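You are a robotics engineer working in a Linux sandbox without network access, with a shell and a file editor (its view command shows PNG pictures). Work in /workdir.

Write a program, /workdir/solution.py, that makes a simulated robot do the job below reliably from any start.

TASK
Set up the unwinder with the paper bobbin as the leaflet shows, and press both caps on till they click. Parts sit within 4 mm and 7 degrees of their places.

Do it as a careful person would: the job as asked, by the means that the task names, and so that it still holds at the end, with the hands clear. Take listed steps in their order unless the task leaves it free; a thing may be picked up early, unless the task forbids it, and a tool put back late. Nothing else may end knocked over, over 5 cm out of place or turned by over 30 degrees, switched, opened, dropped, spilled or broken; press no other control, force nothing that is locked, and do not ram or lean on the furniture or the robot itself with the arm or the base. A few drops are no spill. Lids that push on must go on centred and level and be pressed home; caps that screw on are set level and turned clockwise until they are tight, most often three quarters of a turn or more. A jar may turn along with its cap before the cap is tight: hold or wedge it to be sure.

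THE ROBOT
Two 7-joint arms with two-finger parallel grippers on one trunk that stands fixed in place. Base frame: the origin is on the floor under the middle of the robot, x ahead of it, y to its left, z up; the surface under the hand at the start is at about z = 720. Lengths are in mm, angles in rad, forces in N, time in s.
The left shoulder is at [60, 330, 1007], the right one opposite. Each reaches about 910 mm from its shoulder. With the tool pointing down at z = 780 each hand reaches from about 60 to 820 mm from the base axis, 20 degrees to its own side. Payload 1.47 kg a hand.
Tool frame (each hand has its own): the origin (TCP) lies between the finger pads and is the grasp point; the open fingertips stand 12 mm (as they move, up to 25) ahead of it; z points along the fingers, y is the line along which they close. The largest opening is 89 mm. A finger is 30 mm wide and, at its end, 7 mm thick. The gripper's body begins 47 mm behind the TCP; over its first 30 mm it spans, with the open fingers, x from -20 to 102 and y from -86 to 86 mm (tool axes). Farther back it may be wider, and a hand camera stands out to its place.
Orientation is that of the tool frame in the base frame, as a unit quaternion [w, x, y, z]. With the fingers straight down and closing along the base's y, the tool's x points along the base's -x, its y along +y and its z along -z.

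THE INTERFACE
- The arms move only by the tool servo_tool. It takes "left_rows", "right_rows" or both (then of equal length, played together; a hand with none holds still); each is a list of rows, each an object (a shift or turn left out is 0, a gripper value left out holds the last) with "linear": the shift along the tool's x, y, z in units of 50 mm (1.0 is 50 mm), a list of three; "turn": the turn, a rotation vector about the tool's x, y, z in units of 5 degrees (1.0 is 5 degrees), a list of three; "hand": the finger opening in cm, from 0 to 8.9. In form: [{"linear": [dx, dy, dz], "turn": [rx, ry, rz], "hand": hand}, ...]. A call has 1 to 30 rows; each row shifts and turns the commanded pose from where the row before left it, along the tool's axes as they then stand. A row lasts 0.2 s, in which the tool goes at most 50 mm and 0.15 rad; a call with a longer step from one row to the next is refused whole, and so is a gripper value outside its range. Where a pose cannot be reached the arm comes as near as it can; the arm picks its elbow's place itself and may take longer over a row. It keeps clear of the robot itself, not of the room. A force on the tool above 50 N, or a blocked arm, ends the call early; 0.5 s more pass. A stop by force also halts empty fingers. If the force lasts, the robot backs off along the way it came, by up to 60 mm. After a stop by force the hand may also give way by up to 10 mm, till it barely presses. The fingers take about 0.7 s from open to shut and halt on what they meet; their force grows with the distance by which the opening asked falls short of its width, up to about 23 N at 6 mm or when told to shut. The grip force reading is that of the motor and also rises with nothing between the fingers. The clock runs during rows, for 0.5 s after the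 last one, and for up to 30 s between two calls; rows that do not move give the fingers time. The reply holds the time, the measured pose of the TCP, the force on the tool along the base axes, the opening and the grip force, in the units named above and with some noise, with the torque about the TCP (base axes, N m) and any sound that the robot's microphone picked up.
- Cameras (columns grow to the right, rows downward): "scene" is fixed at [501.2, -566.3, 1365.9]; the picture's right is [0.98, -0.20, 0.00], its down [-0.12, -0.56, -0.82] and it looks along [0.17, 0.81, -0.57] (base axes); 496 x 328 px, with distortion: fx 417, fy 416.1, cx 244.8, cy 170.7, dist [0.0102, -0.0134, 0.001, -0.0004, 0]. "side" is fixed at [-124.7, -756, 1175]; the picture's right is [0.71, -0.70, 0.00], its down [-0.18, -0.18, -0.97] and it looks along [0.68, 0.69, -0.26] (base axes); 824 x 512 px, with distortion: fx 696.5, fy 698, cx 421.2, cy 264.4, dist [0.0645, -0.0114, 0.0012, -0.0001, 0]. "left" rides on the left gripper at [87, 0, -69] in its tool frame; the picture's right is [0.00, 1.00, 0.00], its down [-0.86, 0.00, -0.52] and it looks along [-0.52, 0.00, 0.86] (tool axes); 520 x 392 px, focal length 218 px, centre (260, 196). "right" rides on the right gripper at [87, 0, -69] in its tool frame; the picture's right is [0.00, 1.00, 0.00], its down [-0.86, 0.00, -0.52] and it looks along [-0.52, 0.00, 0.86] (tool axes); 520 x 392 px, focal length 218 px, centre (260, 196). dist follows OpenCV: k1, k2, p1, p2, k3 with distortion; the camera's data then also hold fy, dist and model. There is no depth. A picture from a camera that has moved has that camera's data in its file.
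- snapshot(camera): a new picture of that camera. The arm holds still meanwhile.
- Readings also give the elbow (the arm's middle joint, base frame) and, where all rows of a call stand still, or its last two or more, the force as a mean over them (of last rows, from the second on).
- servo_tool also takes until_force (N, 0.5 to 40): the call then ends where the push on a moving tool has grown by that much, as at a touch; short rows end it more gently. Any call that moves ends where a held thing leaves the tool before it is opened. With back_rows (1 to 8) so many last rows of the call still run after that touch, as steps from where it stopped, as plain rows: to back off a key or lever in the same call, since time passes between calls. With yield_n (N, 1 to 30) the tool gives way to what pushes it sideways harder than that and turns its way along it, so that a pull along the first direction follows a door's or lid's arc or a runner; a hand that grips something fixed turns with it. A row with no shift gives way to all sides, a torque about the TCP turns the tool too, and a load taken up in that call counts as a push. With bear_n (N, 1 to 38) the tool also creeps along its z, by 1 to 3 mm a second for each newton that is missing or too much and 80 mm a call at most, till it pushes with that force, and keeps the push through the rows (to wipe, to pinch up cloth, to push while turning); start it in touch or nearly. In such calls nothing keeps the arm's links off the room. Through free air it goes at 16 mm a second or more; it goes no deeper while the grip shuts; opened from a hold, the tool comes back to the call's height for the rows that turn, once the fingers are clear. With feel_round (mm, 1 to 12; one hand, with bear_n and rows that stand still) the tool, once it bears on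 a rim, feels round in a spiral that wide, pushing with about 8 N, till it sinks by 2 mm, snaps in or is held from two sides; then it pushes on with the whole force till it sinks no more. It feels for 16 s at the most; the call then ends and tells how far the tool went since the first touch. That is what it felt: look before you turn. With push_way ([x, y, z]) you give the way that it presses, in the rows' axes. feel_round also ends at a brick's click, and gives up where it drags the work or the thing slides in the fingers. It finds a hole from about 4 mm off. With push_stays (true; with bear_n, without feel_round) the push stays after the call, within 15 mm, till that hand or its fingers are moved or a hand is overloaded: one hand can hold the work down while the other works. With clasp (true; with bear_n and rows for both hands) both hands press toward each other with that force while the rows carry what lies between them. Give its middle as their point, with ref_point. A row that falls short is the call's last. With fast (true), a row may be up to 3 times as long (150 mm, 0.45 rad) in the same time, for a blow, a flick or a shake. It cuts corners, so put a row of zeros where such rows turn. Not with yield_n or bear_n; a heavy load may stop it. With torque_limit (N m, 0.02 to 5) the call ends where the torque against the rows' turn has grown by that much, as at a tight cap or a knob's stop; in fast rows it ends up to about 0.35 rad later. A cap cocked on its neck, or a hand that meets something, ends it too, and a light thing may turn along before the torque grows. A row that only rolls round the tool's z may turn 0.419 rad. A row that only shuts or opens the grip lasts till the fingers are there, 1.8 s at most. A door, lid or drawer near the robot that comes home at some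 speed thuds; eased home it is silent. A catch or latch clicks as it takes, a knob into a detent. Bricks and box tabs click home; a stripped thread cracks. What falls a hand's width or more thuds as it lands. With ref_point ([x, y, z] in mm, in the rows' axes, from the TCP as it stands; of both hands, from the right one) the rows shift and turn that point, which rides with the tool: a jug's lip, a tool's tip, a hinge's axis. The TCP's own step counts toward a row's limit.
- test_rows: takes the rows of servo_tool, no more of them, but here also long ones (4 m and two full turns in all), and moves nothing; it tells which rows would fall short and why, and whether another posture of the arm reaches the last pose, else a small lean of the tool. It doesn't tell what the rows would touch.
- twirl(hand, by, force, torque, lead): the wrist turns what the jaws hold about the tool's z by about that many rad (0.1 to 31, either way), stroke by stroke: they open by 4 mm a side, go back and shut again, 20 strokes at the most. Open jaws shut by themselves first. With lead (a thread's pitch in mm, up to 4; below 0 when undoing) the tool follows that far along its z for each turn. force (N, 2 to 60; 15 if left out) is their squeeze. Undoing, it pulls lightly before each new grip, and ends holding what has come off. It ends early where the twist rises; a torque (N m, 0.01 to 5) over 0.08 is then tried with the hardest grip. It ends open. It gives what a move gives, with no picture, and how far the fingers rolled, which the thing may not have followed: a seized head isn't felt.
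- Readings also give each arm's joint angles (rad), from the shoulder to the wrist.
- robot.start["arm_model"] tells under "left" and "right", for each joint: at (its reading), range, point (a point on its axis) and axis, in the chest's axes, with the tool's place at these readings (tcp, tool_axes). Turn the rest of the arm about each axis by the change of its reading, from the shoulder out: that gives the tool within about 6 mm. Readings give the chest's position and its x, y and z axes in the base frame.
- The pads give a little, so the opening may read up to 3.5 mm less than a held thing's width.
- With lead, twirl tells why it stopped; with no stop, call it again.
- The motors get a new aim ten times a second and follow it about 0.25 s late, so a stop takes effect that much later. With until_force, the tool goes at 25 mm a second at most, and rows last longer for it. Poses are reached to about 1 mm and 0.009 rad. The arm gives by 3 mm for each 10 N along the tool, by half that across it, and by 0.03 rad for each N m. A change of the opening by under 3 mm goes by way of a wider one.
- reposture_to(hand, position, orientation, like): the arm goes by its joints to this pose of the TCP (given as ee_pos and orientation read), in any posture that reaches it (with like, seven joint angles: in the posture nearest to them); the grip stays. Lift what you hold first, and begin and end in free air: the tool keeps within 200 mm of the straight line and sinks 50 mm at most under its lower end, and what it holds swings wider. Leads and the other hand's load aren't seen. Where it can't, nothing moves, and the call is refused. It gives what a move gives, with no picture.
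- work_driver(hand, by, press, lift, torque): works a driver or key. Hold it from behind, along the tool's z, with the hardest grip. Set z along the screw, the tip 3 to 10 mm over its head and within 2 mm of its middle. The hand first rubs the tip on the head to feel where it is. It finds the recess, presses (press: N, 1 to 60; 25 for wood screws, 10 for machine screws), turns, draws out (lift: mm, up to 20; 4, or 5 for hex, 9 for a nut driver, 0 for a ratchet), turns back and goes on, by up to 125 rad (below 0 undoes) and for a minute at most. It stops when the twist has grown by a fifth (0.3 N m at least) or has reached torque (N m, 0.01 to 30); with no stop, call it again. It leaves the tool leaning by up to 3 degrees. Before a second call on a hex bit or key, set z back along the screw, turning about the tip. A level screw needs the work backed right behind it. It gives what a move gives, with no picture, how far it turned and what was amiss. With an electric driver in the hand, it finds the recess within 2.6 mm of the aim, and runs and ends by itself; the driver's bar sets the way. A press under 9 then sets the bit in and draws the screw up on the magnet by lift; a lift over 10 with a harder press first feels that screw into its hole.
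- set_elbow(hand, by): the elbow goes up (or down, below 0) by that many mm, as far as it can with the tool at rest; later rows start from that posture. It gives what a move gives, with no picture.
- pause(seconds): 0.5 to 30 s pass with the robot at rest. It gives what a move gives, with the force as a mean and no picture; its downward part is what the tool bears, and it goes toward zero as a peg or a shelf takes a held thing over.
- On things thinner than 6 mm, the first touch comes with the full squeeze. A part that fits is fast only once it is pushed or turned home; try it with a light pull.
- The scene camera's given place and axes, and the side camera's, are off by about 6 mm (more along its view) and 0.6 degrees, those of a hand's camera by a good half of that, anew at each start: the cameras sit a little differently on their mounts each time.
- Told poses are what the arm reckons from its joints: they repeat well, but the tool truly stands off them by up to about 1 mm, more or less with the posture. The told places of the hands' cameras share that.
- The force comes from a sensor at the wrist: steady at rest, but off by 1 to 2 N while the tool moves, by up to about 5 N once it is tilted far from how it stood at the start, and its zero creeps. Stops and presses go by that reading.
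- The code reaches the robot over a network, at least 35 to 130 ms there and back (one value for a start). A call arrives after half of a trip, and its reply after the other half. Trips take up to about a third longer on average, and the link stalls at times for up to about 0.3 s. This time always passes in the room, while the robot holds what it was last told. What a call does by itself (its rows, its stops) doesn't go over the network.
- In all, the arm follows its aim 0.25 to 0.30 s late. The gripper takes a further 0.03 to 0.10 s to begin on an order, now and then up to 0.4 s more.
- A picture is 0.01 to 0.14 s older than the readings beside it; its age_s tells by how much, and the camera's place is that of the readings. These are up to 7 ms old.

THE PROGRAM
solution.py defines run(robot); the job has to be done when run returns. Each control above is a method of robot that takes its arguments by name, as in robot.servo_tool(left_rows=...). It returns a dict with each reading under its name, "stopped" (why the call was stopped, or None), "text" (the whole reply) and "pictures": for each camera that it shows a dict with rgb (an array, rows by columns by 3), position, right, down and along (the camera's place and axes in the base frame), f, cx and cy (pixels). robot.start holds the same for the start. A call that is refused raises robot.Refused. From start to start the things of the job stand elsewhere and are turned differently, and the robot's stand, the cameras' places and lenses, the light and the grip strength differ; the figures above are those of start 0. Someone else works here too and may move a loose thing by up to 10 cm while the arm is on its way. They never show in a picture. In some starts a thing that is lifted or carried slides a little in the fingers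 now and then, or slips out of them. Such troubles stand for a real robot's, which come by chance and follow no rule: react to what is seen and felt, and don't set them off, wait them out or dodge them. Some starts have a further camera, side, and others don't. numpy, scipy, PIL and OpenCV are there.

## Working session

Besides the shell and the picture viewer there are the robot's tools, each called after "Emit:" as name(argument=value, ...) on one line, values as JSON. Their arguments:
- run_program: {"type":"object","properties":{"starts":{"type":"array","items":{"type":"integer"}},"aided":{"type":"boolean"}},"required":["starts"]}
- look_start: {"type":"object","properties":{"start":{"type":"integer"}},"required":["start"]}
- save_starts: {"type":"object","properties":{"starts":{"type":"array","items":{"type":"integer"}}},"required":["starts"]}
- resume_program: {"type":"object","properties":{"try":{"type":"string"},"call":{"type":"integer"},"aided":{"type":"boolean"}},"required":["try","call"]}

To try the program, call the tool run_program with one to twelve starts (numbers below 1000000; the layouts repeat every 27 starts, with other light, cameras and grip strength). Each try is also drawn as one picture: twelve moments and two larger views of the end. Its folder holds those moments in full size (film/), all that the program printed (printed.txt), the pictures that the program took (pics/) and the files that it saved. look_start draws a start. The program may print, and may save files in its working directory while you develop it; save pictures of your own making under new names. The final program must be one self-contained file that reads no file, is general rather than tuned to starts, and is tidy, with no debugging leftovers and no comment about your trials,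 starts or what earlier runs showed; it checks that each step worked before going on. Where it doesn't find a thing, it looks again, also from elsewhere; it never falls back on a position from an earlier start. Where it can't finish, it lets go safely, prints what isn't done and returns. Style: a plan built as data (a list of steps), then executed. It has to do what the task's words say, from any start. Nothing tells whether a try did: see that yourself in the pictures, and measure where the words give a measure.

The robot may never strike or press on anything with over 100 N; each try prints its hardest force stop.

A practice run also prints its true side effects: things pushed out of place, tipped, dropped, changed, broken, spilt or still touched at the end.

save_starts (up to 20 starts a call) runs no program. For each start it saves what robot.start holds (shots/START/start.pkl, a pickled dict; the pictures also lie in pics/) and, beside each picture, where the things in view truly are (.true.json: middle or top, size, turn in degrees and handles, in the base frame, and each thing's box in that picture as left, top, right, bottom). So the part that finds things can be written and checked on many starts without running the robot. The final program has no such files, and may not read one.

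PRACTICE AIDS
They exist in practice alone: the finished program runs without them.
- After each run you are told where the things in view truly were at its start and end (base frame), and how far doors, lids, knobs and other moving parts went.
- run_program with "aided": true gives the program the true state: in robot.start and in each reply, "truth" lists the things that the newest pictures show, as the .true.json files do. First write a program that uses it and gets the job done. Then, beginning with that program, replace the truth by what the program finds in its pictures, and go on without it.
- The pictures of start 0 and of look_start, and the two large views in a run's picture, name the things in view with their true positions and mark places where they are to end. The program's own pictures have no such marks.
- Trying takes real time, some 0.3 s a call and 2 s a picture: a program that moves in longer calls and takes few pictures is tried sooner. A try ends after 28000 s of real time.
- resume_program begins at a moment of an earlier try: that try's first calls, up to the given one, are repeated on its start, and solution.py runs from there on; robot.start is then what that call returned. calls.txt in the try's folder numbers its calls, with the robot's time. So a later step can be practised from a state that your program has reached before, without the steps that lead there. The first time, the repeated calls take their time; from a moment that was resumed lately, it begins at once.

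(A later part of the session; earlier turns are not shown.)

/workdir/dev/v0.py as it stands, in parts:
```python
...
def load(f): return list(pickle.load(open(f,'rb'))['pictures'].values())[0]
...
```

```bash
cd /workdir && cat src/f_job.py
```

```text
# ---------------------------------------------------------------- the job

CLEAR = 980.0       # with its tool point at this height the empty hand clears everything on the bench
FAIR = 0.2          # the least fit that counts as a sighting
GOOD = 0.35         # and as a measurement
LOOKOUTS = {"left": 240, "right": -270}     # the y, in the stand's frame, of the bench on either side
SEARCHES = ((240, 0), (-30, 0), (-270, 0), (-60, 45), (120, -35), (-470, 0), (380, 0))     # y and slant
ANY_PITCH = (0, 25, 50, 70, 90)
AROUND = [(radius * math.sin(angle), 0, radius * math.cos(angle)) for radius, count in ((0, 1), (2.3, 6), (4.6, 10))
          for angle in np.arange(count) * 2 * math.pi / count]      # where a bore is felt for


class Job:
    def __init__(self, robot):
        self.left, self.right = self.arms = [Arm(robot, "left"), Arm(robot, "right")]
        self.bench = None
        self.busy = self.right  # the arm that is not parked
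        self.held = None        # the part's pose in the tool's frame, while it is held

    # ------------------------------------------------------------ getting about

    def park(self):
        y = self.left.stand[1, 3] + 250 if self.busy is self.left else -330
        self.travel(self.busy, shift(400, y, 1060) @ facing(15))

    def travel(self, arm, pose, opening=OPEN):
        """Takes the empty hand up, across and down to a pose, once the other one is out of the way."""
        if self.busy is not arm:
            self.park()
        self.busy = arm
        if arm.pose[2, 3] < CLEAR - 5:
            arm.move(arm.overhead(arm.aim, CLEAR))
        arm.swing(arm.overhead(pose, CLEAR))
        arm.move(pose, opening=opening)

    def look_from(self, arm, pose, opening=OPEN):
        self.travel(arm, pose, opening)
        return arm.look()

    # ------------------------------------------------------------ finding the stand

    def find_stand(self):
        for arm in self.arms:
            y = arm.aim[1, 3]
            if abs(y) > 375:
                arm.move(shift(y=math.copysign(330, y) - y) @ arm.aim)
        for y in (200, 50, 300):
            overview = self.look_from(self.left, shift(550, y, 1060) @ facing(28))
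            place = stand_guess(overview)
            if place is not None and self.measure_stand(self.left, standing(*place)):
                overview.mount = self.left.mount
                self.bench = Bench(self.left.stand, wall_beside(overview, self.left.stand))
                if any(self.measure_stand(self.right, self.bench.stand, extra) for extra in (0, 30)):
                    return
        raise GiveUp("the stand was not found")

    def measure_stand(self, arm, rough, extra=0):
        """Fixes where the stand is for this arm, and how its camera is mounted."""
        target, turned = carry(rough, (-25, -45, 80)), 0 if arm is self.left else 25
        poses = [arm.overhead(looking(target, distance + extra, facing(tilt, yaw + turned)), 890)
                 for tilt, yaw, distance in ((30, 0, 230), (60, 10, 215), (40, 50, 215), (20, 15, 205))]
        views = [self.look_from(arm, poses[0])]
        for pose in poses[1:]:
            arm.move(pose)
            views.append(arm.look())
        place, mount, share = calibrate(views, place_of(rough)[:4])
        note('stand', arm.side, place, (inverse(MOUNT) @ mount)[:3, 3], share)  #dbg
        if share > 0.45:
            arm.stand, arm.mount = standing(*place), mount
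        return share > 0.45

    # ------------------------------------------------------------ finding the parts

    def overlook(self, y, slant=0):
        """A view of the bench round that y of the stand's frame, and the middles of the squares in it."""
        arm = self.left if y > -50 else self.right
        pose = looking(carry(self.bench.stand, (-80, y, 0)), 360, turn(x=slant) @ facing(28))
        tiles = [carry(self.bench.stand, (x, y + dy, 0))[:2] for x in range(-175, 245, 40) for dy in range(-220, 240, 40)]
        return self.look_from(arm, arm.overhead(pose, 0)), tiles

    def survey(self, side):
        """Notes where the parts wait on the tray on one side."""
        view, tiles = self.overlook(LOOKOUTS[side])
        parts = [step.part for step in PLAN if step.side == side]
        for part in dict.fromkeys(parts):
            found = locate(view, part, TRAY, tiles, attitudes(part, 45), self.bench.fixed())
            note('  cand', part.name, *[(place_of(pose)[:4], round(quality, 2)) for pose, quality in found[:2]])  #dbg
            poses = [pose for pose, quality in found if quality > FAIR and self.bench.is_vacant(part, pose)]
            poses = sorted(poses[:parts.count(part)], key=lambda pose: -pose[1, 3])
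            self.bench.loose += [Loose(part, pose) for pose in poses]
            self.bench.loose += [Loose(part, self.bench.stand @ shift(y=LOOKOUTS[side]), known=False)
                                 for _ in range(parts.count(part) - len(poses))]

    def sightings(self, thing):
        """Poses in which a part may lie: the one where it last was, then those from a search of the whole bench."""
        bench, part = self.bench, thing.part
        if not thing.aloft:
            yield thing.pose
        last = (inverse(bench.stand) @ thing.pose)[1, 3]
        for y, slant in sorted(SEARCHES, key=lambda entry: abs(entry[0] - last) + 5 * abs(entry[1])):
            view, tiles = self.overlook(y, slant)
            found = locate(view, part, TABLE + 4, tiles, attitudes(part, 90, ANY_PITCH), bench.obstacles())
            note('  cand', part.name, *[(place_of(pose), round(quality, 2)) for pose, quality in found[:3]])  #dbg
            yield from (pose for pose, quality in found[:4] if quality > 0.15 and bench.is_vacant(part, pose))

    def hunt(self, thing):
        """Finds a part again, and makes it the next of its kind to be taken."""
        bench, refuted = self.bench, []
        for pose in self.sightings(thing):
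            if sum(apart(pose, other) < 15 for other in refuted) < (2 if apart(pose, thing.pose) < 15 else 1):
                seen = self.examine(thing.part, pose)
                if seen is not None and bench.is_vacant(thing.part, seen):
                    thing.pose, thing.known = seen, True
                    bench.loose.append(bench.loose.pop(bench.loose.index(thing)))
                    return
                refuted.append(pose)
        raise GiveUp(f"the {thing.part.name} was not found")

    def examine(self, part, pose):
        """Looks closely from several sides at what may be the part. Gives its pose, or None."""
        bench, others = self.bench, self.bench.obstacles()
        arms = self.arms if pose[1, 3] > 0 else self.arms[::-1]
        arm, tools = max(((arm, list(islice(bench.vantages(arm, part, pose), 4))) for arm in arms), key=lambda entry: len(entry[1]))
        views = []
        for tool in tools:
            with suppress(Trouble):
                views.append(self.look_from(arm, tool))
        if len(views) < 2:
            return None
        guesses = [guess for view in views for guess in
                   search(view, part, TABLE + 4, round_about(pose), attitudes(part, 90, ANY_PITCH))[:3]]
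        seen, quality = pin_down(views, part, [pose, *guesses], others)
        seen = right_way_round(views, part, seen)
        note('examine', part.name, len(views), place_of(seen), quality, 'true', true_miss(part, seen), true_tilt(part, seen), [round(hollowness(view, part, seen), 2) for view in views] if part.cap else '')  #dbg
        return seen if quality > FAIR else None

    def inspect(self, way):
        """Measures a part from two sides, ending with the fingers before it. Gives its pose, or None."""
        arm, part, pose, bench = way.arm, way.thing.part, way.thing.pose, self.bench
        hover, others = way.tool @ shift(z=-HOVER), bench.obstacles(way.thing)
        above = shift(z=20) @ hover
        asides = (looking(pose[:3, 3], 230, turn(*way_round) @ shift(*-hover[:3, 3]) @ hover)
                  for way_round in ((20, 0, 0), (0, -22, 0), (-20, 0, 0), (0, 22, 0)))
        aside = next((tool for tool in asides if bench.is_open(arm, tool, others, way.opening)
                      and bench.in_sight(part, pose, (tool @ MOUNT)[:3, 3])
                      and all(bench.room(on_way, way.opening, others) > 8 for on_way in between(tool, above, 20))),
                     shift(z=60) @ hover)
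        views = [self.look_from(arm, aside, way.opening)]
        arm.move(above, hover)
        views.append(arm.look())
        if not any(bench.in_sight(part, pose, view.camera[:3, 3]) for view in views):
            return pose
        turns = attitudes(part, 90, (90 if way.thing.flat else 0,))
        guesses = search(views[1], part, way.thing.bottom, round_about(pose), turns)[:2]
        seen, quality = pin_down(views, part, [pose, *guesses], others)
        note('hover', part.name, arm.side, bearing(way.tool), way.roll, place_of(seen), (seen - pose)[:3, 3], turn_between(pose, aligned(seen, pose)), quality, 'true', true_miss(part, aligned(seen, pose)), way.grip.skew)  #dbg
        if part.cap: note('hollow', [round(hollowness(view, part, aligned(seen, pose)), 3) for view in views])  #dbg
        return right_way_round(views, part, aligned(seen, pose)) if quality > 0.75 * FAIR else None

    # ------------------------------------------------------------ choosing what to do

    def choose_way(self, step):
        """A way to take the step's part to its shaft, or else to move a part so that there will be one."""
        bench = self.bench
        for thing in [thing for thing in bench.loose if not thing.known]:
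            self.hunt(thing)
        thing = [thing for thing in bench.loose if thing.part is step.part][-1]
        for bench.margin in MARGINS:
            way = bench.direct(self.arms, step, thing) or self.detour(step, thing)
            if way is not None:
                return way
        raise GiveUp(f"the {step.part.name} lies where no hand can take it")

    def detour(self, step, thing):
        """A way to move a part that cannot be taken straight to its shaft, or one that hinders it; or None."""
        bench, arms = self.bench, self.arms
        others = sorted((other for other in bench.loose if other is not thing), key=lambda other: apart(other.pose, thing.pose))
        blockers = [other for other in others if bench.would_serve(arms, step, thing, other, shift(z=-1000))]
        for moved in [*blockers[:1], thing]:
            way = self.way_aside(moved, lambda rest: bench.would_serve(arms, step, thing, moved, rest))
            if way is not None:
                return way
        for moved in [thing] + [other for other in others if apart(other.pose, thing.pose) < 180]:
            way = self.way_aside(moved, lambda rest: min(apart(rest, thing.pose), apart(rest, bench.stand)) > 180)
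            if way is not None:
                return way
        return None

    def way_aside(self, thing, serves):
        """A way to put a part down on a bare spot of the table such that serves(its pose there) holds, or None."""
        bench, part = self.bench, thing.part
        picks, last = bench.picks_to_move(self.arms, thing), (inverse(bench.stand) @ thing.pose)[1, 3]
        for y in sorted((240, -30, -300), key=lambda y: abs(y - last)) if picks else ():
            view, tiles = self.overlook(y)
            spots = [tile + (0, dy) for tile in tiles for dy in (0, 20) if abs(tile[0] - bench.stand[0, 3]) < 125]
            spots = bare_spots(view, spots, max(0.6 * part.radius, part.length / 2) + 25, part, thing.pose)
            spots.sort(key=lambda tile: math.dist(tile, thing.pose[:2, 3]) + abs(tile[0] - bench.stand[0, 3] + 30))
            note('spots', y, len(spots), len(picks))  #dbg
            way = bench.aside(picks, spots, serves)
            if way is not None:
                return way
        return None

    # ------------------------------------------------------------ holding a part

    def pick(self, way):
        """Takes a part up. Gives False if it is gone, or lies so differently that another way must be chosen."""
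        arm, thing, bench = way.arm, way.thing, self.bench
        expected, seen = thing.pose, self.inspect(way)
        thing.pose = expected if seen is None else seen
        thing.known = seen is not None and apart(seen, expected) < 8
        if not thing.known or np.linalg.norm(turn_between(seen, expected)) > 15:
            return False
        way.place = seen @ inverse(expected) @ way.place
        arm.move(way.tool @ shift(z=-45))
        short = arm.feel(way.tool, 5, 3)
        if short > (3.5 if thing.flat else np.clip(thing.part.radius - 7.5, 3.5, 8)):
            arm.retreat(50)
            raise Trouble("the fingers met something on their way to it")
        arm.retreat(1.0 if short > 2 else 0.0)
        self.held, thing.known = inverse(arm.pose) @ way.place, False
        arm.grip(0)
        note('gripped', arm.width, way.grip.width, (inverse(way.tool) @ arm.pose)[:3, 3])  #dbg
        self.check_grip(way)
        out = bench.lift(thing.part, self.held, arm.aim, way.grip.width, bench.obstacles())
        out = arm.aim if out is None else out
        arm.move(out, shift(z=15) @ out, step=5)
        arm.move(shift(z=45) @ out, step=10)
        return True

    def check_grip(self, way):
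        """A part that is only to be moved may sit in the fingers in any way."""
        if not (way.arm.width > 4 if way.spot is not None else -4 < way.arm.width - way.grip.width < 3):
            raise Lost("it is not between the fingers")

    def measure_held(self, way, least=2.2):
        """Finds out how the part sits in the fingers, and how well it is seen. Smaller changes are not believed."""
        arm, part = way.arm, way.thing.part
        self.check_grip(way)
        expected = arm.pose @ self.held
        seen, quality = seen_in_hand(arm.look(), part, expected, way.grip.on_faces, self.bench.fixed())
        mouth = shift(y=part.length / 2)
        note('in hand', (inverse(expected) @ seen)[:3, 3], turn_between(expected, seen), quality, 'true', true_miss(part, expected))  #dbg
        if quality > GOOD and apart(seen @ mouth, expected @ mouth) > least:
            self.held = inverse(arm.pose) @ seen
        return quality

    def bring(self, way, goal, short):
        """Carries the held part toward a tool pose, and stops that far above it if it comes from above."""
        arm = way.arm
        corners = self.bench.route(arm, way.thing.part, self.held, arm.aim, goal)
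        way.thing.pose = corners[1] @ self.held
        note('route', corners[0][2, 3] - arm.aim[2, 3], corners[-1][2, 3] - goal[2, 3])  #dbg
        maybe_drop(self, way, corners, goal)  #dbg
        arm.move(*corners, shift(z=min(short, corners[-1][2, 3] - goal[2, 3])) @ goal, step=25)
        self.check_grip(way)

    def put_down(self, way, spot, rest):
        """Lets the held part go at one pose, from which it comes to rest at the other."""
        self.bring(way, spot @ inverse(self.held), 25)
        self.measure_held(way, 0)
        tool = spot @ inverse(self.held)
        if way.arm.feel(shift(z=10) @ tool, 5, 3) < 3:
            way.arm.feel(shift(z=-6) @ tool, 3, 1.5)
        note('down', (way.arm.pose - tool)[:3, 3], way.arm.force)  #dbg
        way.thing.pose = rest
        self.let_go(way)

    def let_go(self, way):
        arm = way.arm
        out = shift(*(arm.aim @ self.held)[:3, 1] * (0 if way.grip.on_faces else -12)) @ arm.aim
        self.held = None
        arm.grip(arm.width + min(6.5, way.grip.slack))
        arm.move(out, step=6)
        arm.retreat(60)

    # ------------------------------------------------------------ putting it on

    def on_shaft(self, step, way, face):
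        """The tool's pose that has the held part on the shaft's line, with its leading face at that y."""
        return way.arm.stand @ step.place(face) @ turn(y=-way.roll) @ inverse(self.held)

    def face(self, step, arm):
        """The y of the held part's leading face."""
        return carry(inverse(arm.stand) @ arm.pose @ self.held, (0, step.part.length / 2, 0))[1]

    def offer(self, step, way):
        """Carries the part to just before the tip of its shaft."""
        if self.measure_held(way) < FAIR and sum(other.thing is way.thing for other in self.bench.failed) < 3:
            raise Trouble("it does not sit in the fingers as it should")
        goal = self.on_shaft(step, way, step.shaft.tip - BEFORE_TIP)
        self.bring(way, goal, 15)
        if apart(way.arm.aim, goal) > 1:
            if way.arm.feel(goal, 6, 5) > 4:
                raise Trouble("something is in the way before the shaft")
            way.arm.rest()
        way.thing.pose = goal @ self.held
        self.measure_held(way)

    def get_over(self, step, way, ledge):
        """Gets the part's bore over an edge of the shaft, feeling round if it does not go at once."""
        arm, held = way.arm, self.held
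        for offset in AROUND:
            self.held = held @ shift(*offset)
            arm.move(self.on_shaft(step, way, ledge - 5), step=5)
            for force in (5, 9):
                arm.push(ledge + 8 - self.face(step, arm), force, 1.5)
                note('enter', ledge, np.array(offset), force, self.face(step, arm) - ledge, arm.force)  #dbg
                if self.face(step, arm) > ledge + 4.5:
                    return
            arm.move(arm.along(ledge - 5 - self.face(step, arm)), step=5)
            self.check_grip(way)
        self.held = held
        raise Trouble("it does not go on to the shaft")

    def slide(self, step, arm, short):
        """Slides the held part up to its seat, or to that far before it, or at least till the shaft bears it."""
        goal = step.seat - short
        for force in (6, 9, 12, 15):
            arm.push(goal - self.face(step, arm) + (0 if short else force), force, 2.5)
            note('slide', step.part.name, force, self.face(step, arm) - goal, arm.force)  #dbg
            if self.face(step, arm) > step.seat + 4.5:
                raise Trouble("it has missed the shaft")
            if self.face(step, arm) > goal - 2:
                return
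        if self.face(step, arm) - step.part.length / 2 < step.shaft.tip + 3:
            raise Trouble("it sticks on the shaft")

    def regrip(self, step, way):
        """Takes a part on its shaft nearer to its rim, where the fingers pass what it is to lie against."""
        arm, face = way.arm, self.face(step, way.arm)
        arm.grip(way.grip.width + 3.2)
        self.held = inverse(step.regrip.pose)
        arm.move(self.on_shaft(step, way, face), step=3)
        arm.grip(0)
        self.check_grip(way)

    def seat(self, step, way):
        """Takes the part along its shaft as far as the fingers can go."""
        arm = way.arm
        for ledge in step.ledges:
            self.get_over(step, way, ledge)
        if step.part.cap:
            self.snap_on(step, arm, lambda: step.seat - self.face(step, arm))
        else:
            self.slide(step, arm, step.short * way.grip.on_faces)
        if step.regrip and way.grip.on_faces:
            self.regrip(step, way)
            self.slide(step, arm, 0)

    def snap_on(self, step, arm, remaining):
        """Presses a cap till it clicks. remaining() tells how far it still has to go."""
        for force in (8, 14, 20, 28):
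            if not arm.clicked and remaining() > -5:
                arm.push(remaining() + force, force, 1.5)
                note('snap', step.part.name, force, remaining(), arm.force, arm.clicked)  #dbg
        if not arm.clicked:
            raise Trouble("it does not click")

    def take_back(self, step, way):
        """Draws the held part off its shaft and lays it where it came from."""
        arm = way.arm
        x, y, z = (inverse(arm.stand @ step.place(step.shaft.tip - BEFORE_TIP)) @ arm.pose @ self.held)[:3, 3]
        if math.hypot(x, z) < 15 and y > 0 and arm.push(-y, 15, 4) > 4:
            raise Trouble("it sticks on the shaft")
        self.put_down(way, way.place, way.place)

    def push_home(self, step, short):
        """Pushes a part that hangs that far before its seat home, with the fingertips beside its bore."""
        width = 0 if step.part.cap else step.part.bore + 6

        def tool(arm, roll, face):
            return arm.stand @ step.place(face) @ turn(y=-roll) @ corner(-step.part.length / 2, -2, 20, width)

        options = product(sorted(self.arms, key=lambda arm: arm is not self.busy), (25, 35, 45, 15))
        _, (arm, roll) = choose((0.25 + arm.linkage.play(tool(arm, roll, step.seat)), (arm, roll)) for arm, roll in options)
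        start, home = tool(arm, roll, step.seat - short - 10), tool(arm, roll, step.seat)
        away = shift(*(arm.stand @ turn(y=-roll))[:3, 2] * 50) @ start
        self.travel(arm, away, width)
        try:
            if arm.feel(start, 6, 5) > 4:
                raise Trouble("the fingers met something before it")
            arm.push(short + 20, 8, 2)
            note('push', (inverse(home) @ arm.pose)[:3, 3])  #dbg
            if step.part.cap:
                self.snap_on(step, arm, lambda: (home - arm.pose)[:3, 3] @ arm.stand[:3, 1])
        finally:
            arm.move(arm.along(min(0, (start - arm.aim)[:3, 3] @ arm.stand[:3, 1])), away, step=15)

    def shortfall(self, step):
        """How far before its seat a part is seen on its shaft; None if it is not seen there."""
        arm = self.busy
        seated = arm.stand @ step.place(step.seat)
        for slant, tips in ((None, [0]), (20, [0, -14, 14]), (-10, [0, -14, 14])):
            starts = [(0, -y, 0, tip, 0, 0) for y in np.arange(0, step.seat - step.shaft.tip, 3) for tip in tips]
            view = arm.look() if slant is None else self.look_from(
                arm, looking(seated[:3, 3], 190 + step.part.radius, turn(x=slant) @ facing(45)))
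            seen, quality = refit(view, step.part, seated, (0.5, 5, 0.5, 2, 0.01, 2), starts, self.bench.fixed())
            note('seated', step.part.name, (inverse(seated) @ seen)[:3, 3], turn_between(seated, seen), quality)  #dbg
            if quality > GOOD:
                return -(inverse(seated) @ seen)[1, 3]
        return None

    def is_home(self, step):
        """Makes sure that a part on its shaft is at its seat. Gives False if it is not on the shaft."""
        for _ in range(4):
            short = self.shortfall(step)
            if short is None:
                return False
            if any(arm.clicked for arm in self.arms) if step.part.cap else short < 2.8:
                return True
            self.push_home(step, max(short, 0))
        raise GiveUp(f"the {step.part.name} does not go home")

    # ------------------------------------------------------------ working through the plan

    def attempt(self, step, way):
        """Does what the way says."""
        if not self.pick(way):
            return
        if way.spot is not None:
            self.put_down(way, way.spot, way.rest)
            return
        for arm in self.arms:
            arm.clicked = False
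        self.offer(step, way)
        self.seat(step, way)
        self.let_go(way)

    def recover(self, step, way, trouble):
        """Leaves the hand empty and free after something went wrong."""
        print(f"{step.part.name}: {trouble}")
        note('TROUBLE', trouble)  #dbg
        arm = self.busy
        if way is not None:
            self.bench.failed.append(way)
            way.thing.known = False
        with suppress(Trouble):
            if self.held is not None and arm.width > 2 and apart(arm.pose, way.tool) > 10:
                self.take_back(step, way)
        with suppress(Trouble):
            if self.held is not None and arm.width > 2:
                arm.grip(arm.width + min(6, way.grip.slack))
        self.held = None
        with suppress(Trouble):
            arm.retreat(40)

    def carry_out(self, step):
        bench = self.bench
        for _ in range(20):
            way = None
            astray = [thing for thing in bench.loose if thing.part is step.part and thing.aloft and not thing.known]
            try:
                if astray and self.is_home(step):
                    bench.loose.remove(astray[-1])
                    bench.mounted.append(step)
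                    return
                way = self.choose_way(step)
                self.attempt(step, way)
            except Trouble as trouble:
                self.recover(step, way, trouble)
        raise GiveUp(f"the {step.part.name} could not be put on")

    def run(self):
        self.find_stand()
        for side in ("right", "left"):
            self.survey(side)
        for step in PLAN:
            self.carry_out(step)


def run(robot):
    job = Job(robot)
    try:
        job.run()
    except (Trouble, GiveUp, robot.Refused) as trouble:
        note('GIVE UP', trouble)  #dbg
        done = job.bench.mounted if job.bench else []
        print(f"Stopped: {trouble}. Not put on: {', '.join(step.part.name for step in PLAN if step not in done)}.")
    if job.bench is not None:
        with suppress(Trouble, robot.Refused):
            job.park()
```

```bash
cd /workdir && cat src/c_vision.py
```

```text
# ---------------------------------------------------------------- seeing

def pixels_at(image, where, how=cv2.INTER_LINEAR):
    where = np.asarray(where, np.float32)
    return cv2.remap(image, where[..., 0], where[..., 1], how, borderMode=cv2.BORDER_REPLICATE)


class View:
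    """A hand camera's picture, with the tool's pose and opening at that time."""

    def __init__(self, picture, tool, width, mount=MOUNT, table_colour=None):
        self.tool, self.width, self.mount = tool, width, mount
        self.focal = picture["f"]
        self.centre = np.array([picture["cx"], picture["cy"]]) - 0.5
        self.size = np.array(picture["rgb"].shape[1::-1])
        rgb = cv2.GaussianBlur(picture["rgb"][..., :3].astype(np.float32), (0, 0), 0.6)
        self.channels = rgb @ np.array([[0.3, 0.3, 0.3], [1, -1, 0], [0.5, 0.5, -1]], np.float32).T
        log = np.log(rgb + 6)
        self.tint = np.dstack([log[..., 0] - log[..., 1], log[..., 2] - log[..., 1], log[..., 1]])
        gripper = np.zeros(rgb.shape[:2], np.uint8)
        for solid in fingers(width) + PALM:
            corners = carry(inverse(mount), solid.skin)
            corners = self.project(corners[corners[:, 2] > 20]).round().astype(np.int32)
            cv2.fillConvexPoly(gripper, cv2.convexHull(corners), 1)
        self.free = (1 - cv2.dilate(gripper, np.ones((5, 5), np.uint8))).astype(np.float32)
        red, blue, _ = cv2.split(self.tint)
        green = (red < -0.06) & (blue < 0) & (red + blue < -0.22) & (self.free > 0)
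        enough = green.sum() > 8000 or table_colour is None
        self.table_colour = np.median(self.tint[green], axis=0) if enough else table_colour
        self.maps = {"dark": np.clip(2.2 - 0.45 * np.log(rgb.mean(2) + 10), 0, 1) * 1.5}

    @property
    def camera(self):
        return self.tool @ self.mount

    def project(self, points):
        """Pixels of points given in the camera's frame."""
        return points[..., :2] / np.maximum(points[..., 2:], 1) * self.focal + self.centre

    def inside(self, where):
        return ((where > 4) & (where < self.size - 5)).all(-1)

    def at_height(self, pixel, z):
        eye = self.camera[:3, 3]
        ray = self.camera[:3, :3] @ np.r_[(pixel - self.centre) / self.focal, 1]
        return eye + ray * (z - eye[2]) / ray[2]

    def colour(self, name):
        """For each pixel, the chance that it has that colour."""
        if name not in self.maps:
            tint = self.tint - self.table_colour
            odds = {}
            for other, (mean, spread) in COLOURS.items():
                squares = (((tint - np.float32(mean)) / np.float32(spread)) ** 2).sum(2)
                odds[other] = (1 + squares / 5) ** -4 / np.float32(np.prod(spread) ** 0.5)
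            total = sum(odds.values()) + np.float32(0.005)
            for other in COLOURS:
                self.maps[other] = odds[other] / (total - odds.get(ALIKE.get(other), 0))
        return self.maps[name]

    def edges(self, where, normals, reach, colour=None, brightness=1.0):
        """How far along each normal the edge lies, and how strong it is.

        With a colour it is where that colour ends, otherwise any change, brightness counting as told.
        """
        steps = np.arange(-reach - 1, reach + 1.01, 0.25)
        lines = where[:, None] + steps[:, None] * normals[:, None]
        along = normals[:, None, ::-1] * (1, -1)
        image = self.channels if colour is None else self.colour(colour)
        profile = sum(pixels_at(image, lines + k * along, cv2.INTER_CUBIC) for k in (-1, 0, 1)) / 3
        change, steps = profile[:, 4:] - profile[:, :-4], steps[2:-2]
        if colour is None:
            change[..., 0] *= np.reshape(brightness, (-1, 1))
            change = np.linalg.norm(change, axis=2)
        else:
            change = 50 * np.maximum(-change, 0)
        peaks = (change[:, 1:-1] >= change[:, :-2]) & (change[:, 1:-1] > change[:, 2:])
        merit = peaks * np.sqrt(change[:, 1:-1]) * np.exp(-0.5 * (steps[1:-1] / reach) ** 2)
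        best, rows = merit.argmax(1) + 1, np.arange(len(where))
        before, top, after = (change[rows, best + k] for k in (-1, 0, 1))
        between = np.clip(0.5 * (before - after) / np.minimum(before - 2 * top + after, -1e-6), -1, 1)
        return steps[best] + 0.25 * between, np.where(merit.max(1) > 0, top, 0)


def outline_points(view, solid, seen, spacing):
    """Points of a solid's outline, in its own frame, and their outward normals in the picture.

    seen is the solid's pose in the camera's frame.
    """
    ends = solid.outline(inverse(seen)[:3, 3])
    flat = view.project(carry(seen, ends))
    ways = flat[:, 1] - flat[:, 0]
    lengths = np.clip(np.linalg.norm(ways, axis=1), 1e-6, 900)
    run = np.cumsum(lengths)
    marks = np.arange(spacing / 2, run[-1] if len(run) else 0, spacing)
    i = np.searchsorted(run, marks)
    points = ends[i, 1] + ((run[i] - marks) / lengths[i])[:, None] * (ends[i, 0] - ends[i, 1])
    normals = ways[i, ::-1] * (1, -1) / np.linalg.norm(ways[i], axis=1, keepdims=True)
    outward = flat[i, 0] - flat.mean((0, 1))
    return points, normals * np.sign((outward * normals).sum(1, keepdims=True))


class Outline:
    """Some solids in one view. seen(x) gives their pose in the camera's frame for the unknowns x."""

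    def __init__(self, view, solids, colour, seen, others=()):
        self.view, self.solids, self.colour, self.seen = view, solids, colour, seen
        self.screens = [(solid, inverse(view.mount)) for solid in fingers(view.width) + PALM]
        self.screens += [(solid, inverse(view.camera) @ pose) for solid, pose in others]

    def shown(self, points, screens=()):
        """Which points, given in the camera's frame, nothing hides."""
        keep = self.view.inside(self.view.project(points))
        for solid, pose in [*self.screens, *screens]:
            back = inverse(pose)
            keep &= ~solid.hides(back[:3, 3], carry(back, points), 1.0)
        return keep

    def measure(self, x, reach):
        rough, seen, found = reach > 4, self.seen(x), []
        for solid in self.solids:
            if rough and solid.shiny:
                continue
            points, normals = outline_points(self.view, solid, seen, 2.5)
            keep = self.shown(carry(seen, points), [(other, seen) for other in self.solids if other is not solid])
            found.append(np.c_[points, normals, np.full(len(points), 0.08 if solid.shiny else 0.5)][keep])
        found = np.concatenate(found)
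        return found[:, :3], found[:, 3:5], (self.colour if rough else None), found[:, 5]


class FingerOutline:
    """The open fingers in one view. seen(x) gives the tool's pose in the camera's frame."""

    def __init__(self, view, seen):
        self.view, self.seen = view, seen

    def measure(self, x, reach):
        points, along, out = finger_marks(self.view.width)
        flat, ahead, outside = (self.view.project(carry(self.seen(x), points + d)) for d in (0, along, out))
        normals = (ahead - flat)[:, ::-1] * (1, -1)
        normals *= np.sign(((outside - flat) * normals).sum(1, keepdims=True))
        return points, normals / np.linalg.norm(normals, axis=1, keepdims=True), ("dark" if reach > 3 else None), 1.0


def fit(outlines, start, spread, reaches):
    """Changes the unknowns until the outlines lie on the pictures' edges.

    spread tells how well each is known beforehand. Gives them with the share of points that agree.
    """
    start = np.array(start, float)
    x, pull = start.copy(), (0.6 / np.array(spread, float)) ** 2
    agreeing = []
    for reach in reaches:
        slopes, misses, strengths = [], [], []
        for outline in outlines:
            points, normals, colour, brightness = outline.measure(x, reach)
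            if len(points):
                flat, *moved = (outline.view.project(carry(outline.seen(x + step), points))
                                for step in np.r_[[0 * x], 0.01 * np.eye(len(x))])
                miss, strength = outline.view.edges(flat, normals, reach, colour, brightness)
                slopes.append((((np.array(moved) - flat) * normals).sum(2) / 0.01).T)
                misses.append(miss)
                strengths.append(strength)
        if sum(map(len, misses)) < 10:
            return start, 0.0
        slope, miss, strength = map(np.concatenate, (slopes, misses, strengths))
        step = np.zeros(len(x))
        for scale in (reach, reach / 2, reach / 3, reach / 4):
            weight = np.clip(strength / 8, 0, 1) ** 2 / (1 + ((miss - slope @ step) / scale) ** 2) ** 2
            step = np.linalg.solve(slope.T @ (weight[:, None] * slope) + np.diag(pull),
                                   slope.T @ (weight * miss) - pull * (x - start))
        x = x + step
        agreeing = (np.abs(miss - slope @ step) < 0.8) & (strength > 4)
    return x, float(np.mean(agreeing))


def attitudes(part, widest=90, pitches=(0,)):
    """The yaws and pitches to try in a search for a part."""
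    fine = 5 if part.radius > 40 else 9
    return [(yaw, pitch) for pitch in pitches for yaw in
            (np.arange(-widest, widest + 1, fine) if pitch == 0 else np.arange(0, 360 if pitch < 90 else 1, 3 * fine))]


def search(view, part, level, tiles, turns):
    """Likely poses of a part whose lowest point is at a level, turned by one of the (yaw, pitch) pairs.

    tiles are the middles (x, y) of the 40 mm squares to look in.
    """
    colour = cv2.GaussianBlur(view.colour(part.colour), (0, 0), 1.0)
    soft = cv2.GaussianBlur(view.channels, (0, 0), 0.8) * np.float32([0.7, 1, 1])
    back = inverse(view.camera)
    grid = np.array([(x, y, 0) for x in np.arange(-19, 20, 2.5) for y in np.arange(-19, 20, 2.5)])
    patch = cv2.blur(colour * view.free, (7, 7))
    found = []
    for x, y in tiles:
        probes = view.project(carry(back, grid + (x, y, level + part.radius)))[None]
        if (pixels_at(patch, probes) * view.inside(probes)).max() < 0.2:
            continue
        for yaw, pitch in turns:
            pose = standing(x, y, level + part.height(pitch), yaw, pitch)
            seen = back @ pose
            spacing = (2 * part.radius + part.length) * view.focal / max(seen[2, 3], 50) / 20
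            points, normals = outline_points(view, part.solid, seen, spacing)
            flat = view.project(carry(seen, points) + (grid @ back[:3, :3].T)[:, None])
            shown = view.inside(flat) * pixels_at(view.free, flat)
            inner, core = flat - 2.5 * normals, (flat + flat.mean(1, keepdims=True)) / 2
            step = np.linalg.norm(pixels_at(soft, flat - 1.7 * normals) - pixels_at(soft, flat + 1.7 * normals), axis=2)
            merit = (2 * step / (step + 12) + np.sqrt(pixels_at(colour, core) * pixels_at(colour, inner))) / 3
            merit = (merit * shown).sum(1) / np.maximum(shown.sum(1), 0.75 * len(points))
            found.append((merit.max(), shift(*grid[merit.argmax()]) @ pose))
    poses = []
    for _, pose in sorted(found, key=lambda entry: -entry[0]):
        if len(poses) < 10 and all(apart(pose, other) > 8 or abs(pose[:3, 1] @ other[:3, 1]) < 0.94 for other in poses):
            poses.append(pose)
    return poses


def settle(views, part, pose, others=(), free=False, reaches=(3, 3, 2, 2, 1.5)):
    """The pose of a part that best fits the views near the given one, and how well it fits, up to 1.

    Unless it is free, the part only slides and turns on its level.
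    """
    def moved(x):
        return shift(*pose[:3, 3] + x[:3]) @ turn(*x[3:]) @ shift(*-pose[:3, 3]) @ pose

    outlines = [Outline(view, [part.solid], part.colour, lambda x, back=inverse(view.camera): back @ moved(x), others)
                for view in views]
    x, _ = fit(outlines, np.zeros(6), (8, 8, 4, 8, 8, 15) if free else (8, 8, 0.15, 0.01, 0.01, 15), reaches)
    qualities = sorted(support(outline, x) * filled(outline, part, x) for outline in outlines)
    return moved(x), qualities[-2:][0]


def support(outline, x):
    """How well edges bear an outline out on all of its sides, up to 1."""
    points, normals, _, _ = outline.measure(x, 2)
    if len(points) < 10:
        return 0.0
    miss, strength = outline.view.edges(outline.view.project(carry(outline.seen(x), points)), normals, 2, None, 0.7)
    agreement = strength ** 2 / (strength ** 2 + 25) * np.exp(-0.5 * (miss / 0.8) ** 2)
    main = np.linalg.eigh(normals.T @ normals)[1].T
    weights = np.clip(np.r_[main, -main] @ normals.T - 0.6, 0, 1)
    return float(np.prod((weights @ agreement + 0.03) / (weights.sum(1) + 0.2)) ** 0.35)


def filled(outline, part, x):
    """How well the colour inside a part's outline suits the part, up to 1."""
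    points = carry(outline.seen(x), part.filling)
    shown = outline.shown(points)
    if shown.mean() < 0.25:
        return 0.0
    colour = pixels_at(outline.view.colour(part.colour), outline.view.project(points[shown])[None])
    return min(1.0, float(np.sqrt(colour).mean()) / 0.7)


def locate(view, part, level, tiles, turns, others=()):
    """The distinct poses in which a part may rest on a level, with their fit, the best first."""
    found = [settle([view], part, pose, others, free=abs(pose[2, 1]) > 0.1)
             for pose in search(view, part, level, tiles, turns)]
    poses = []
    for pose, quality in sorted(found, key=lambda entry: -entry[1]):
        if all(apart(pose, other) > max(25, 0.8 * part.radius) for other, _ in poses):
            poses.append((pose, quality))
    return poses


def resting(part, pose, level):
    """The nearest pose in which a part rests on its rim or on a face."""
    x, y, _, yaw, pitch = place_of(pose)
    pitch = 90 * round(pitch / 90)
    return standing(x, y, level + part.height(pitch), yaw, pitch)


def pin_down(views, part, guesses, others):
    """A part's pose from several views and some guesses at it, and how well it fits, up to 1.

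    A pose in which it rests level on the table or a tray is preferred to one that fits about as well.
    """
    found = [settle(views, part, guess, others, True, reaches) for guess in guesses
             for reaches in ((3, 3, 3, 2, 2, 1.5), (9, 6, 4, 3, 2, 2, 1.5))]
    pose, best = max(found, key=lambda entry: entry[1])
    roughs = guesses + [rough for rough, quality in found if quality >= 0.6 * best]
    found = [settle(views, part, resting(part, rough, level), others) for rough in roughs
             for level in (TRAY, TABLE) if apart(resting(part, rough, level), rough) < 6]
    return max([(pose, 0.8 * best), *found], key=lambda entry: entry[1])


def round_about(pose):
    return [pose[:2, 3] + (x, y) for x in (-20, 20) for y in (-20, 20)]


def hollowness(view, part, pose):
    """How strongly a view speaks for a cap's hole being in its +y face; below zero if it speaks against."""
    eye = carry(inverse(pose), view.camera[:3, 3])
    rings = [[(r * math.cos(angle), math.copysign(part.length / 2, eye[1]), r * math.sin(angle))
              for angle in np.arange(0, 6.2, 0.4)] for r in part.radius * np.array([0.06, 0.16, 0.26, 0.62])]
    flat = view.project(carry(inverse(view.camera) @ pose, rings))
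    *middle, rest = pixels_at(view.tint, flat)[..., 2]
    darker = min(np.percentile(np.median(rest) - np.array(middle), 85), 0.6)
    return float((darker - 0.15) * (eye[1] / np.linalg.norm(eye)) ** 3 * pixels_at(view.free, flat).min())


def right_way_round(views, part, pose):
    """The pose, turned end for end if the views show that a cap's hole is in its other face."""
    wrong = part.cap and sum(hollowness(view, part, pose) for view in views) < -0.005
    return pose @ turn(z=180) if wrong else pose


def silhouette(view, solid, pose):
    flat = view.project(carry(inverse(view.camera) @ pose, solid.points))
    mask = np.zeros(view.free.shape, np.uint8)
    return cv2.fillConvexPoly(mask, cv2.convexHull(np.clip(16 * flat, -1e5, 1e5).astype(np.int32)), 1, shift=4)


def stand_guess(view):
    """The stand's rough place (x, y, z, yaw) from the largest blue patch, or None."""
    blue = view.colour("blue") * view.free
    count, _, stats, middles = cv2.connectedComponentsWithStats((blue > 0.5).astype(np.uint8))
    if count < 2 or stats[1:, 4].max() < 600:
        return None
    middle = view.at_height(middles[1 + stats[1:, 4].argmax()], TABLE + 30)
    gain = (blue - 0.4) * view.free

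    def merit(place):
        return gain[sum(silhouette(view, solid, standing(*place)) for solid in STAND_BODY) > 0].sum()

    def climb(place):
        for size in (8, 4, 2, 1):
            steps = [sign * size * axis for axis in np.eye(4)[[0, 1, 3]] for sign in (-1, 1)]
            while merit(better := max((place + step for step in steps), key=merit)) > merit(place):
                place = better
        return place

    return max((climb(np.array([middle[0] + 25, middle[1] - 20, TABLE, yaw])) for yaw in (-40, 0, 40)), key=merit)


def calibrate(views, place):
    """The stand's place and the camera's true mount from several views of the stand and the fingers."""
    outlines = []
    for view in views:
        outlines.append(FingerOutline(view, lambda x: inverse(MOUNT @ nudge(x[4:]))))
        outlines.append(Outline(view, STAND, "blue", lambda x, tool=view.tool:
                                inverse(tool @ MOUNT @ nudge(x[4:])) @ standing(*x[:4])))
    x, share = fit(outlines, np.r_[place, np.zeros(6)], (30, 30, 0.4, 10, 2, 2, 3, 0.12, 0.12, 0.12),
                   (16, 16, 12, 8, 6, 4, 3, 2, 2, 2))
    return x[:4], MOUNT @ nudge(x[4:]), share


def wall_beside(view, stand):
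    """The y at which the table ends on the left of the stand, or as far as it is seen."""
    ys = np.arange(stand[1, 3] + 100, stand[1, 3] + 800, 4)
    points = np.array([(x, y, TABLE) for y in ys for x in stand[0, 3] + np.arange(-120, 180, 10)])
    flat = view.project(carry(inverse(view.camera), points)).reshape(len(ys), -1, 2)
    green = (pixels_at(view.colour("green"), flat) * view.inside(flat)).mean(1)
    return float(ys[np.cumsum(green - 0.3).argmax()])


def refit(view, part, pose, spread, starts, others=()):
    """A part's pose near the given one, tried from several nudges of it, and how well it fits, up to 1."""
    outline = Outline(view, [part.solid], part.colour, lambda x: inverse(view.camera) @ pose @ nudge(x), others)
    found = []
    for start in starts:
        x, _ = fit([outline], start, spread, (4, 4, 3, 2, 2, 1.5))
        found.append((support(outline, x) * filled(outline, part, x), x))
    quality, x = max(found, key=lambda entry: entry[0] / (1 + np.abs(entry[1]).sum() / 100))
    return pose @ nudge(x), quality


def seen_in_hand(view, part, expected, on_faces, others):
    """The pose of a held part that may have slid from the expected one, and how well it fits, up to 1."""
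    if on_faces:
        pace = min(5.5, part.radius / 5)
        slides = [(pace * x, 0, pace * z, 0, 0, 0) for x in range(-3, 4) for z in range(-3, 2)]
        return refit(view, part, expected, (3, 0.5, 3, 1, 0.01, 1), [np.zeros(6), *slides], others)
    tips, spread = ((0,), 0.3) if part.cap else ((-20, -10, 0, 10, 20), 4)
    slides = [(0, y, z, tip, 0, 0) for y in (-4, 0, 4) for z in (-9, -6, -3, 0) for tip in tips]
    seen, quality = refit(view, part, expected, (0.4, 3, 3, spread, 0.01, 1), slides, others)
    # One view tells distance poorly, and a part does not slide along its level axis.
    ray, axis = (seen - view.camera)[:3, 3], expected[:3, 1]
    return shift(*-ray * ((seen - expected)[:3, 3] @ axis) / (ray @ axis)) @ seen, quality


def bare_spots(view, spots, radius, part, pose):
    """The spots (x, y) round which nothing but the table is seen, or a part that lies flat on it."""
    bare = view.colour("green") * view.free
    if apart(resting(part, pose, TABLE), pose) < 2:
        bare = np.maximum(bare, cv2.dilate(silhouette(view, part.solid, pose), np.ones((7, 7), np.uint8)))
    disc = np.array([(r * math.cos(a), r * math.sin(a), TABLE) for r in np.linspace(0, radius, 6) for a in np.arange(0, 6.3, 0.2)])
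    flat = view.project(carry(inverse(view.camera), [disc + (x, y, 0) for x, y in spots]))
    shares = (pixels_at(bare, flat) * view.inside(flat) > 0.3).mean(1)
    return [spot for spot, share in zip(spots, shares) if share > 0.985]
```

```bash
cd /workdir && cat dev/dbg.py dev/lg dev/ed.py dev/t2.py; ls runs | tail -3; ls runs/018* | head -20; python3 - <<'E'
import pickle,numpy as np
s=pickle.load(open('/workdir/shots/0/start.pkl','rb'))
np.set_printoptions(precision=2,suppress=True)
for side in ('left','right'):
    m=s['arm_model'][side]
    print(side)
    for k in ('at','range','point','axis','tcp'): print(k,np.array(m[k]).tolist())
E
```

```text
import pickle, time
np.set_printoptions(precision=1, suppress=True, linewidth=200)
_LOG = {'n': 0, 'f': None, 't': 0, 'truth': None}
def note(*a):
    if _LOG['f'] is None: _LOG['f'] = open('log.txt', 'w')
    print('%6.1f' % _LOG['t'], *[round(float(x), 2) if isinstance(x, (float, np.floating)) else x for x in a], file=_LOG['f'], flush=True)
def log_reply(arm, reply):
    _LOG['t'] = reply['time_s']
    extra = [l for l in reply['text'].split('\n') if not l.startswith(('left', 'right', 'chest', 'time_s', 'stops so far', 'stopped', 'truth'))]
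    note('   .', arm.side[0], arm.pose[:3, 3], 'F', arm.force, 'w', arm.width, 'j', arm.joints, ('FELT ' + reply['stopped'][-42:] if 'as was asked' in reply['stopped'] else reply['stopped']) if reply['stopped'] else '', ' | '.join(extra)[:200])
def log_view(arm, reply):
    _LOG['n'] += 1
    p = reply['pictures'][arm.side]
    _LOG['truth'] = reply.get('truth')
    pickle.dump({'pic': {k: p[k] for k in ('rgb', 'f', 'cx', 'cy')}, 'tool': arm.pose, 'width': arm.width, 'mount': arm.mount, 'stand': arm.stand,
                 'side': arm.side, 'truth': reply.get('truth'), 'tc': arm.table_colour}, open('v%03d.pkl' % _LOG['n'], 'wb'))
    note('   view', _LOG['n'])
def true_place(part, near):
    t = _LOG['truth'] or []
    t = t['things'] if isinstance(t, dict) else t
    c = [np.array(x['centre']) for x in t if x['name'] == part.name]
    return min(c, key=lambda p: np.linalg.norm(p - near)) if c else np.full(3, np.nan)
def true_miss(part, pose):
    return carry(inverse(pose), true_place(part, pose[:3, 3]))
def true_tilt(part, pose):
    t = _LOG['truth'] or []
    t = t['things'] if isinstance(t, dict) else t
    c = [x for x in t if x['name'] == part.name]
    return min(c, key=lambda x: np.linalg.norm(np.array(x['centre']) - pose[:3, 3]))['tilt'] if c else None
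ROLL = 0
DROP = {}   # step index -> chance of a forced drop (practice only)
def maybe_drop(job, way, corners, goal):
    import random
    arm = way.arm
    rng = _LOG.setdefault('rng', random.Random(int(abs(arm.robot.start['left_ee_pos'][0] * 1000)) + len(DROP)))
    k = len(job.bench.mounted)
    if way.spot is not None or k in _LOG.setdefault('dropped', []): return
    _LOG['dropped'].append(k)
    if rng.random() >= DROP.get(k, 0): return
    path = arm.line([*corners, goal], 25)[:27]
    n = rng.randrange(len(path))
    part = way.thing.part
    if part.radius < 30 and rng.random() < ROLL:
        for _ in range(30):
            x, y, yaw = rng.uniform(-90, 90), rng.uniform(-170, -140), rng.uniform(-80, 80)
            at = arm.stand @ standing(x, y, part.radius + 16, yaw) @ turn(y=-way.roll * way.grip.on_faces)
            way_ = at[:3, 0] * (1, 1, 0); way_ = way_ / np.linalg.norm(way_) * np.sign(way_[1])
            tool = at @ inverse(job.held); end = shift(*way_ * 36) @ tool
            obs = job.bench.obstacles()
            if abs(yaw) > 40 and handy(tool) and arm.linkage.play(tool, end) > 0.4 and lowest(tool, 50) > TABLE + 8 and min(job.bench.room(p, way.grip.width + 10, obs) for p in (tool, end)) > 8:
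                arm.move(*job.bench.route(arm, part, job.held, arm.aim, tool), tool, step=25)
                path = arm.line([end], 12); n = 0
                break
    poses = [arm.aim] + path[:n + 3]
    rows = [{"linear": ((inverse(a) @ b)[:3, 3] / 50).tolist(), "turn": (turn_between(a, b) / 5).tolist()} for a, b in zip(poses, poses[1:])]
    rows[n]['hand'] = (way.grip.width + 10) / 10
    note('DROP', way.thing.part.name, n, len(path))
    arm.read(arm.robot.servo_tool(**{f"{arm.side}_rows": rows})); arm.aim = arm.pose
    raise Lost('dropped on purpose')
#!/bin/bash
# lg run [from to]: summary, or all lines in a time span
f=$(ls -d /workdir/runs/$1* | head -1)/log.txt
if [ -z "$2" ]; then grep -v '   view' $f | awk '!/^ *[0-9.]+    \. / || /sound|click|heard|passed its limit|left the tool|short/' | sed 's/ j \[[^]]*\]//; s/array//g' | cut -c1-${W:-200}
else awk -v a=$2 -v b=$3 '$1>=a && $1<=b' $f | sed 's/ j \[[^]]*\]//; s/array//g; s/stopped in row/row/; s/: the force on the tool changed by as much.*line, a/ FELT/' | cut -c1-${W:-170}; fi
import re
def sub(f, a, b, n=1):
    p='/workdir/src/'+f; s=open(p).read()
    assert s.count(a)>=1, (f, a)
    assert n==0 or s.count(a)==n, (f, s.count(a), a)
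    open(p,'w').write(s.replace(a,b))
def redef(f, name, text):
    """replace a whole def/class (at any indent) by text"""
    p='/workdir/src/'+f; L=open(p).read().split('\n')
    idx=[i for i,l in enumerate(L) if re.match(r'\s*(def|class) %s\b'%name,l)]
    assert len(idx)==1,(name,idx)
    i=idx[0]; ind=len(L[i])-len(L[i].lstrip()); j=i+1
    while j<len(L) and (not L[j].strip() or len(L[j])-len(L[j].lstrip())>ind): j+=1
    while not L[j-1].strip(): j-=1
    new=text.strip('\n').split('\n') if text.strip() else []
    if not new:
        while j<len(L) and not L[j].strip(): j+=1
    open(p,'w').write('\n'.join(L[:i]+new+L[j:]))

A,B,C,D,E,F='a_head.py','b_things.py','c_vision.py','d_arm.py','e_plan.py','f_job.py'
exec(open('/workdir/dev/lib.py').read())
import json,types
from multiprocessing import Pool
stands=json.load(open('/workdir/dev/stands.json'))
d=pickle.load(open('/workdir/shots/0/start.pkl','rb'))
def log_reply(*a): pass
R=types.SimpleNamespace(start=d); arms=[Arm(R,h) for h in('left','right')]
def job(s):
    y=round((stands[str(s)][1]-6)/50)*50+5.7
    B=Bench(standing(705,y,720,0),y+483); B.loose=[Loose(PARTS[n],standing(c[0],c[1],TRAY+PARTS[n].radius,(yaw+90)%180-90)) for n,c,yaw,_ in truth(s)]
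    B.loose.sort(key=lambda t:-t.pose[1,3])
    out=[]; t=time.time()
    for st in PLAN:
        th=[x for x in B.loose if x.part is st.part][-1]
        w=B.direct(arms,st,th)
        if w is None: out.append('NONE             ')
        else:
            b=bearing(w.tool)
            out.append('%s%3d,%3d,%4d/%2d %.1f'%(w.arm.side[0],*b,w.roll,min(B.pick_play(w),B.put_play(w,st,B.lying(th)))))
        B.loose.remove(th); B.mounted.append(st)
    return ' '.join(['%2d'%s,'%3d'%y,'|'.join(out),str(round(time.time()-t,1))])
with Pool(2) as P:
    for l in P.map(job,list(map(int,sys.argv[1:])) or range(27)): print(l)
018_start116
018_start117
018_start118
runs/018_start102:
calls.txt
film
film.png
log.txt
pics
printed.txt
solution.py
v001.pkl
v002.pkl
v003.pkl
v004.pkl
v005.pkl
v006.pkl
v007.pkl
v008.pkl
v009.pkl
v010.pkl
v011.pkl
v012.pkl
left
at [-0.93375, -0.53285, 0.64996, 2.18201, 0.31678, 1.40708, 2.73406]
range [[-3.05433, 3.05433], [-2.02458, 2.05949], [-3.05433, 3.05433], [-0.05236, 3.15905], [-3.05433, 3.05433], [-1.65806, 3.10669], [-3.05433, 3.05433]]
point [[60.0, 330.0, 0.0], [60.0, 330.0, 0.0], [-28.5, 210.3, 252.4], [18.4, 220.4, 273.6], [349.3, 336.9, 290.4], [349.3, 336.9, 290.4], [419.0, 367.0, 193.4]]
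axis [[0.0, 0.0, -1.0], [-0.8039, 0.5948, 0.0], [0.3022, 0.4084, -0.8613], [-0.3299, 0.8925, 0.3075], [-0.9058, -0.391, 0.163], [-0.3963, 0.9181, 0.0002], [0.0001, -0.0002, 1.0]]
tcp [419.0, 367.0, 43.6]
right
at [0.17279, 0.30735, 0.48817, 1.5036, -0.14539, 1.36555, -2.47139]
range [[-3.05433, 3.05433], [-2.02458, 2.05949], [-3.05433, 3.05433], [-0.05236, 3.15905], [-3.05433, 3.05433], [-1.65806, 3.10669], [-3.05433, 3.05433]]
point [[60.0, -330.0, 0.0], [60.0, -330.0, 0.0], [147.3, -314.8, 279.3], [186.6, -282.9, 265.3], [468.5, -73.5, 271.0], [468.5, -73.5, 271.0], [528.1, -26.2, 174.1]]
axis [[0.0, 0.0, 1.0], [-0.172, 0.9851, 0.0], [0.298, 0.052, 0.9532], [-0.5922, 0.7932, 0.1418], [0.767, 0.6088, -0.2025], [-0.6217, 0.7832, 0.0], [0.001, 0.0007, -1.0]]
tcp [528.2, -26.1, 24.3]
```

```bash
cd /workdir && awk '$1>=170 && $1<=200' runs/018_start113/log.txt | cut -c1-230; grep -n reposture runs/018_start113/calls.txt | awk -F'[ :]+' '{print}' | cut -c1-330 | sed -n '1,400p' | awk '{ if ($0 ~ / 18[0-9]\./) print }'
```

```text
 170.2    . l [667.  417.4 830.9] F [1.5 0.3 1.5] w 8.8 j [-0.2  0.4  0.   2.1  0.2  0.2 -0.4] FELT e row's line, as far along as the tool got 
 170.2 down [ 0.9  0.1 -0.2] [1.5 0.3 1.5]
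 171.2    . l [666.9 417.4 830.8] F [1.1 0.4 1.3] w 15.6 j [-0.2  0.4  0.   2.1  0.2  0.2 -0.4]  
 172.4    . l [667.  417.4 830.9] F [1.2 0.2 1.2] w 15.6 j [-0.2  0.4  0.   2.1  0.2  0.2 -0.4]  
 174.8    . l [640.4 418.1 884.9] F [1.2 0.  1.1] w 15.6 j [-0.2  0.3  0.   2.1  0.2  0.3 -0.3]  
 177.0    . l [641.1 418.  980.2] F [1.5 0.  1.1] w 15.6 j [-0.1  0.1 -0.   2.   0.1  0.6 -0.3]  
 178.0    . l [651.8 416.9 980.1] F [1.6 0.4 1.2] w 15.6 j [-0.1  0.1 -0.   2.1  0.2  0.4 -0.3]  
 179.4    . l [651.5 417.5 935.1] F [1.3 0.1 1.4] w 88.8 j [-0.1  0.2  0.   2.1  0.3  0.3 -0.4]  
 179.4    view 27
 180.8    . l [651.9 417.2 980.8] F [1.4 0.1 1.5] w 88.8 j [-0.1  0.1 -0.   2.1  0.2  0.4 -0.3]  
 183.0    . l [652.6 328.7 980.7] F [1.7 0.2 0.9] w 88.8 j [ 0.2  0.1 -0.1  2.  -1.   0.7  0.7]  
 184.6    . l [652.1 328.3 906.4] F [1.2 0.3 1. ] w 88.8 j [ 0.2  0.3 -0.1  2.1 -1.2  0.6  0.9]  
 184.6    view 28
 186.3    . l [651.9 327.8 980.2] F [1.1 0.  0.8] w 88.8 j [ 0.2  0.1 -0.1  2.  -1.   0.7  0.7]  
 188.5    . l [592.3 392.7 963.6] F [1.8 1.2 2.2] w 88.8 j [-0.1  0.  -0.2  2.6 -0.7 -0.5  0.4] stopped (left hand): the force on the tool passed its limit at 50 N (the readings are from after the stop); the commanded pose is now 
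 189.7    . l [592.2 393.4 980.8] F [1.5 1.6 2.1] w 88.8 j [-0.1 -0.  -0.2  2.5 -0.8 -0.4  0.5]  
 192.3    . l [652.2 290.1 980.4] F [1.6 0.6 0.7] w 88.8 j [ 0.5  0.3 -0.1  1.9 -1.3  1.   0.8]  
 194.1    . l [652.1 290.5 869. ] F [1.1 0.5 0.9] w 88.8 j [ 0.5  0.5 -0.1  2.  -1.4  1.   1.1]  
 194.1    view 29
 194.1 examine side flange 3 [694.8 417.3 779.8  -0.2   0. ] 0.89 true [ 0.2 -0.3  0.2] 90 
107:107 183.0 s reposture_to
111:111 188.5 s reposture_to
```

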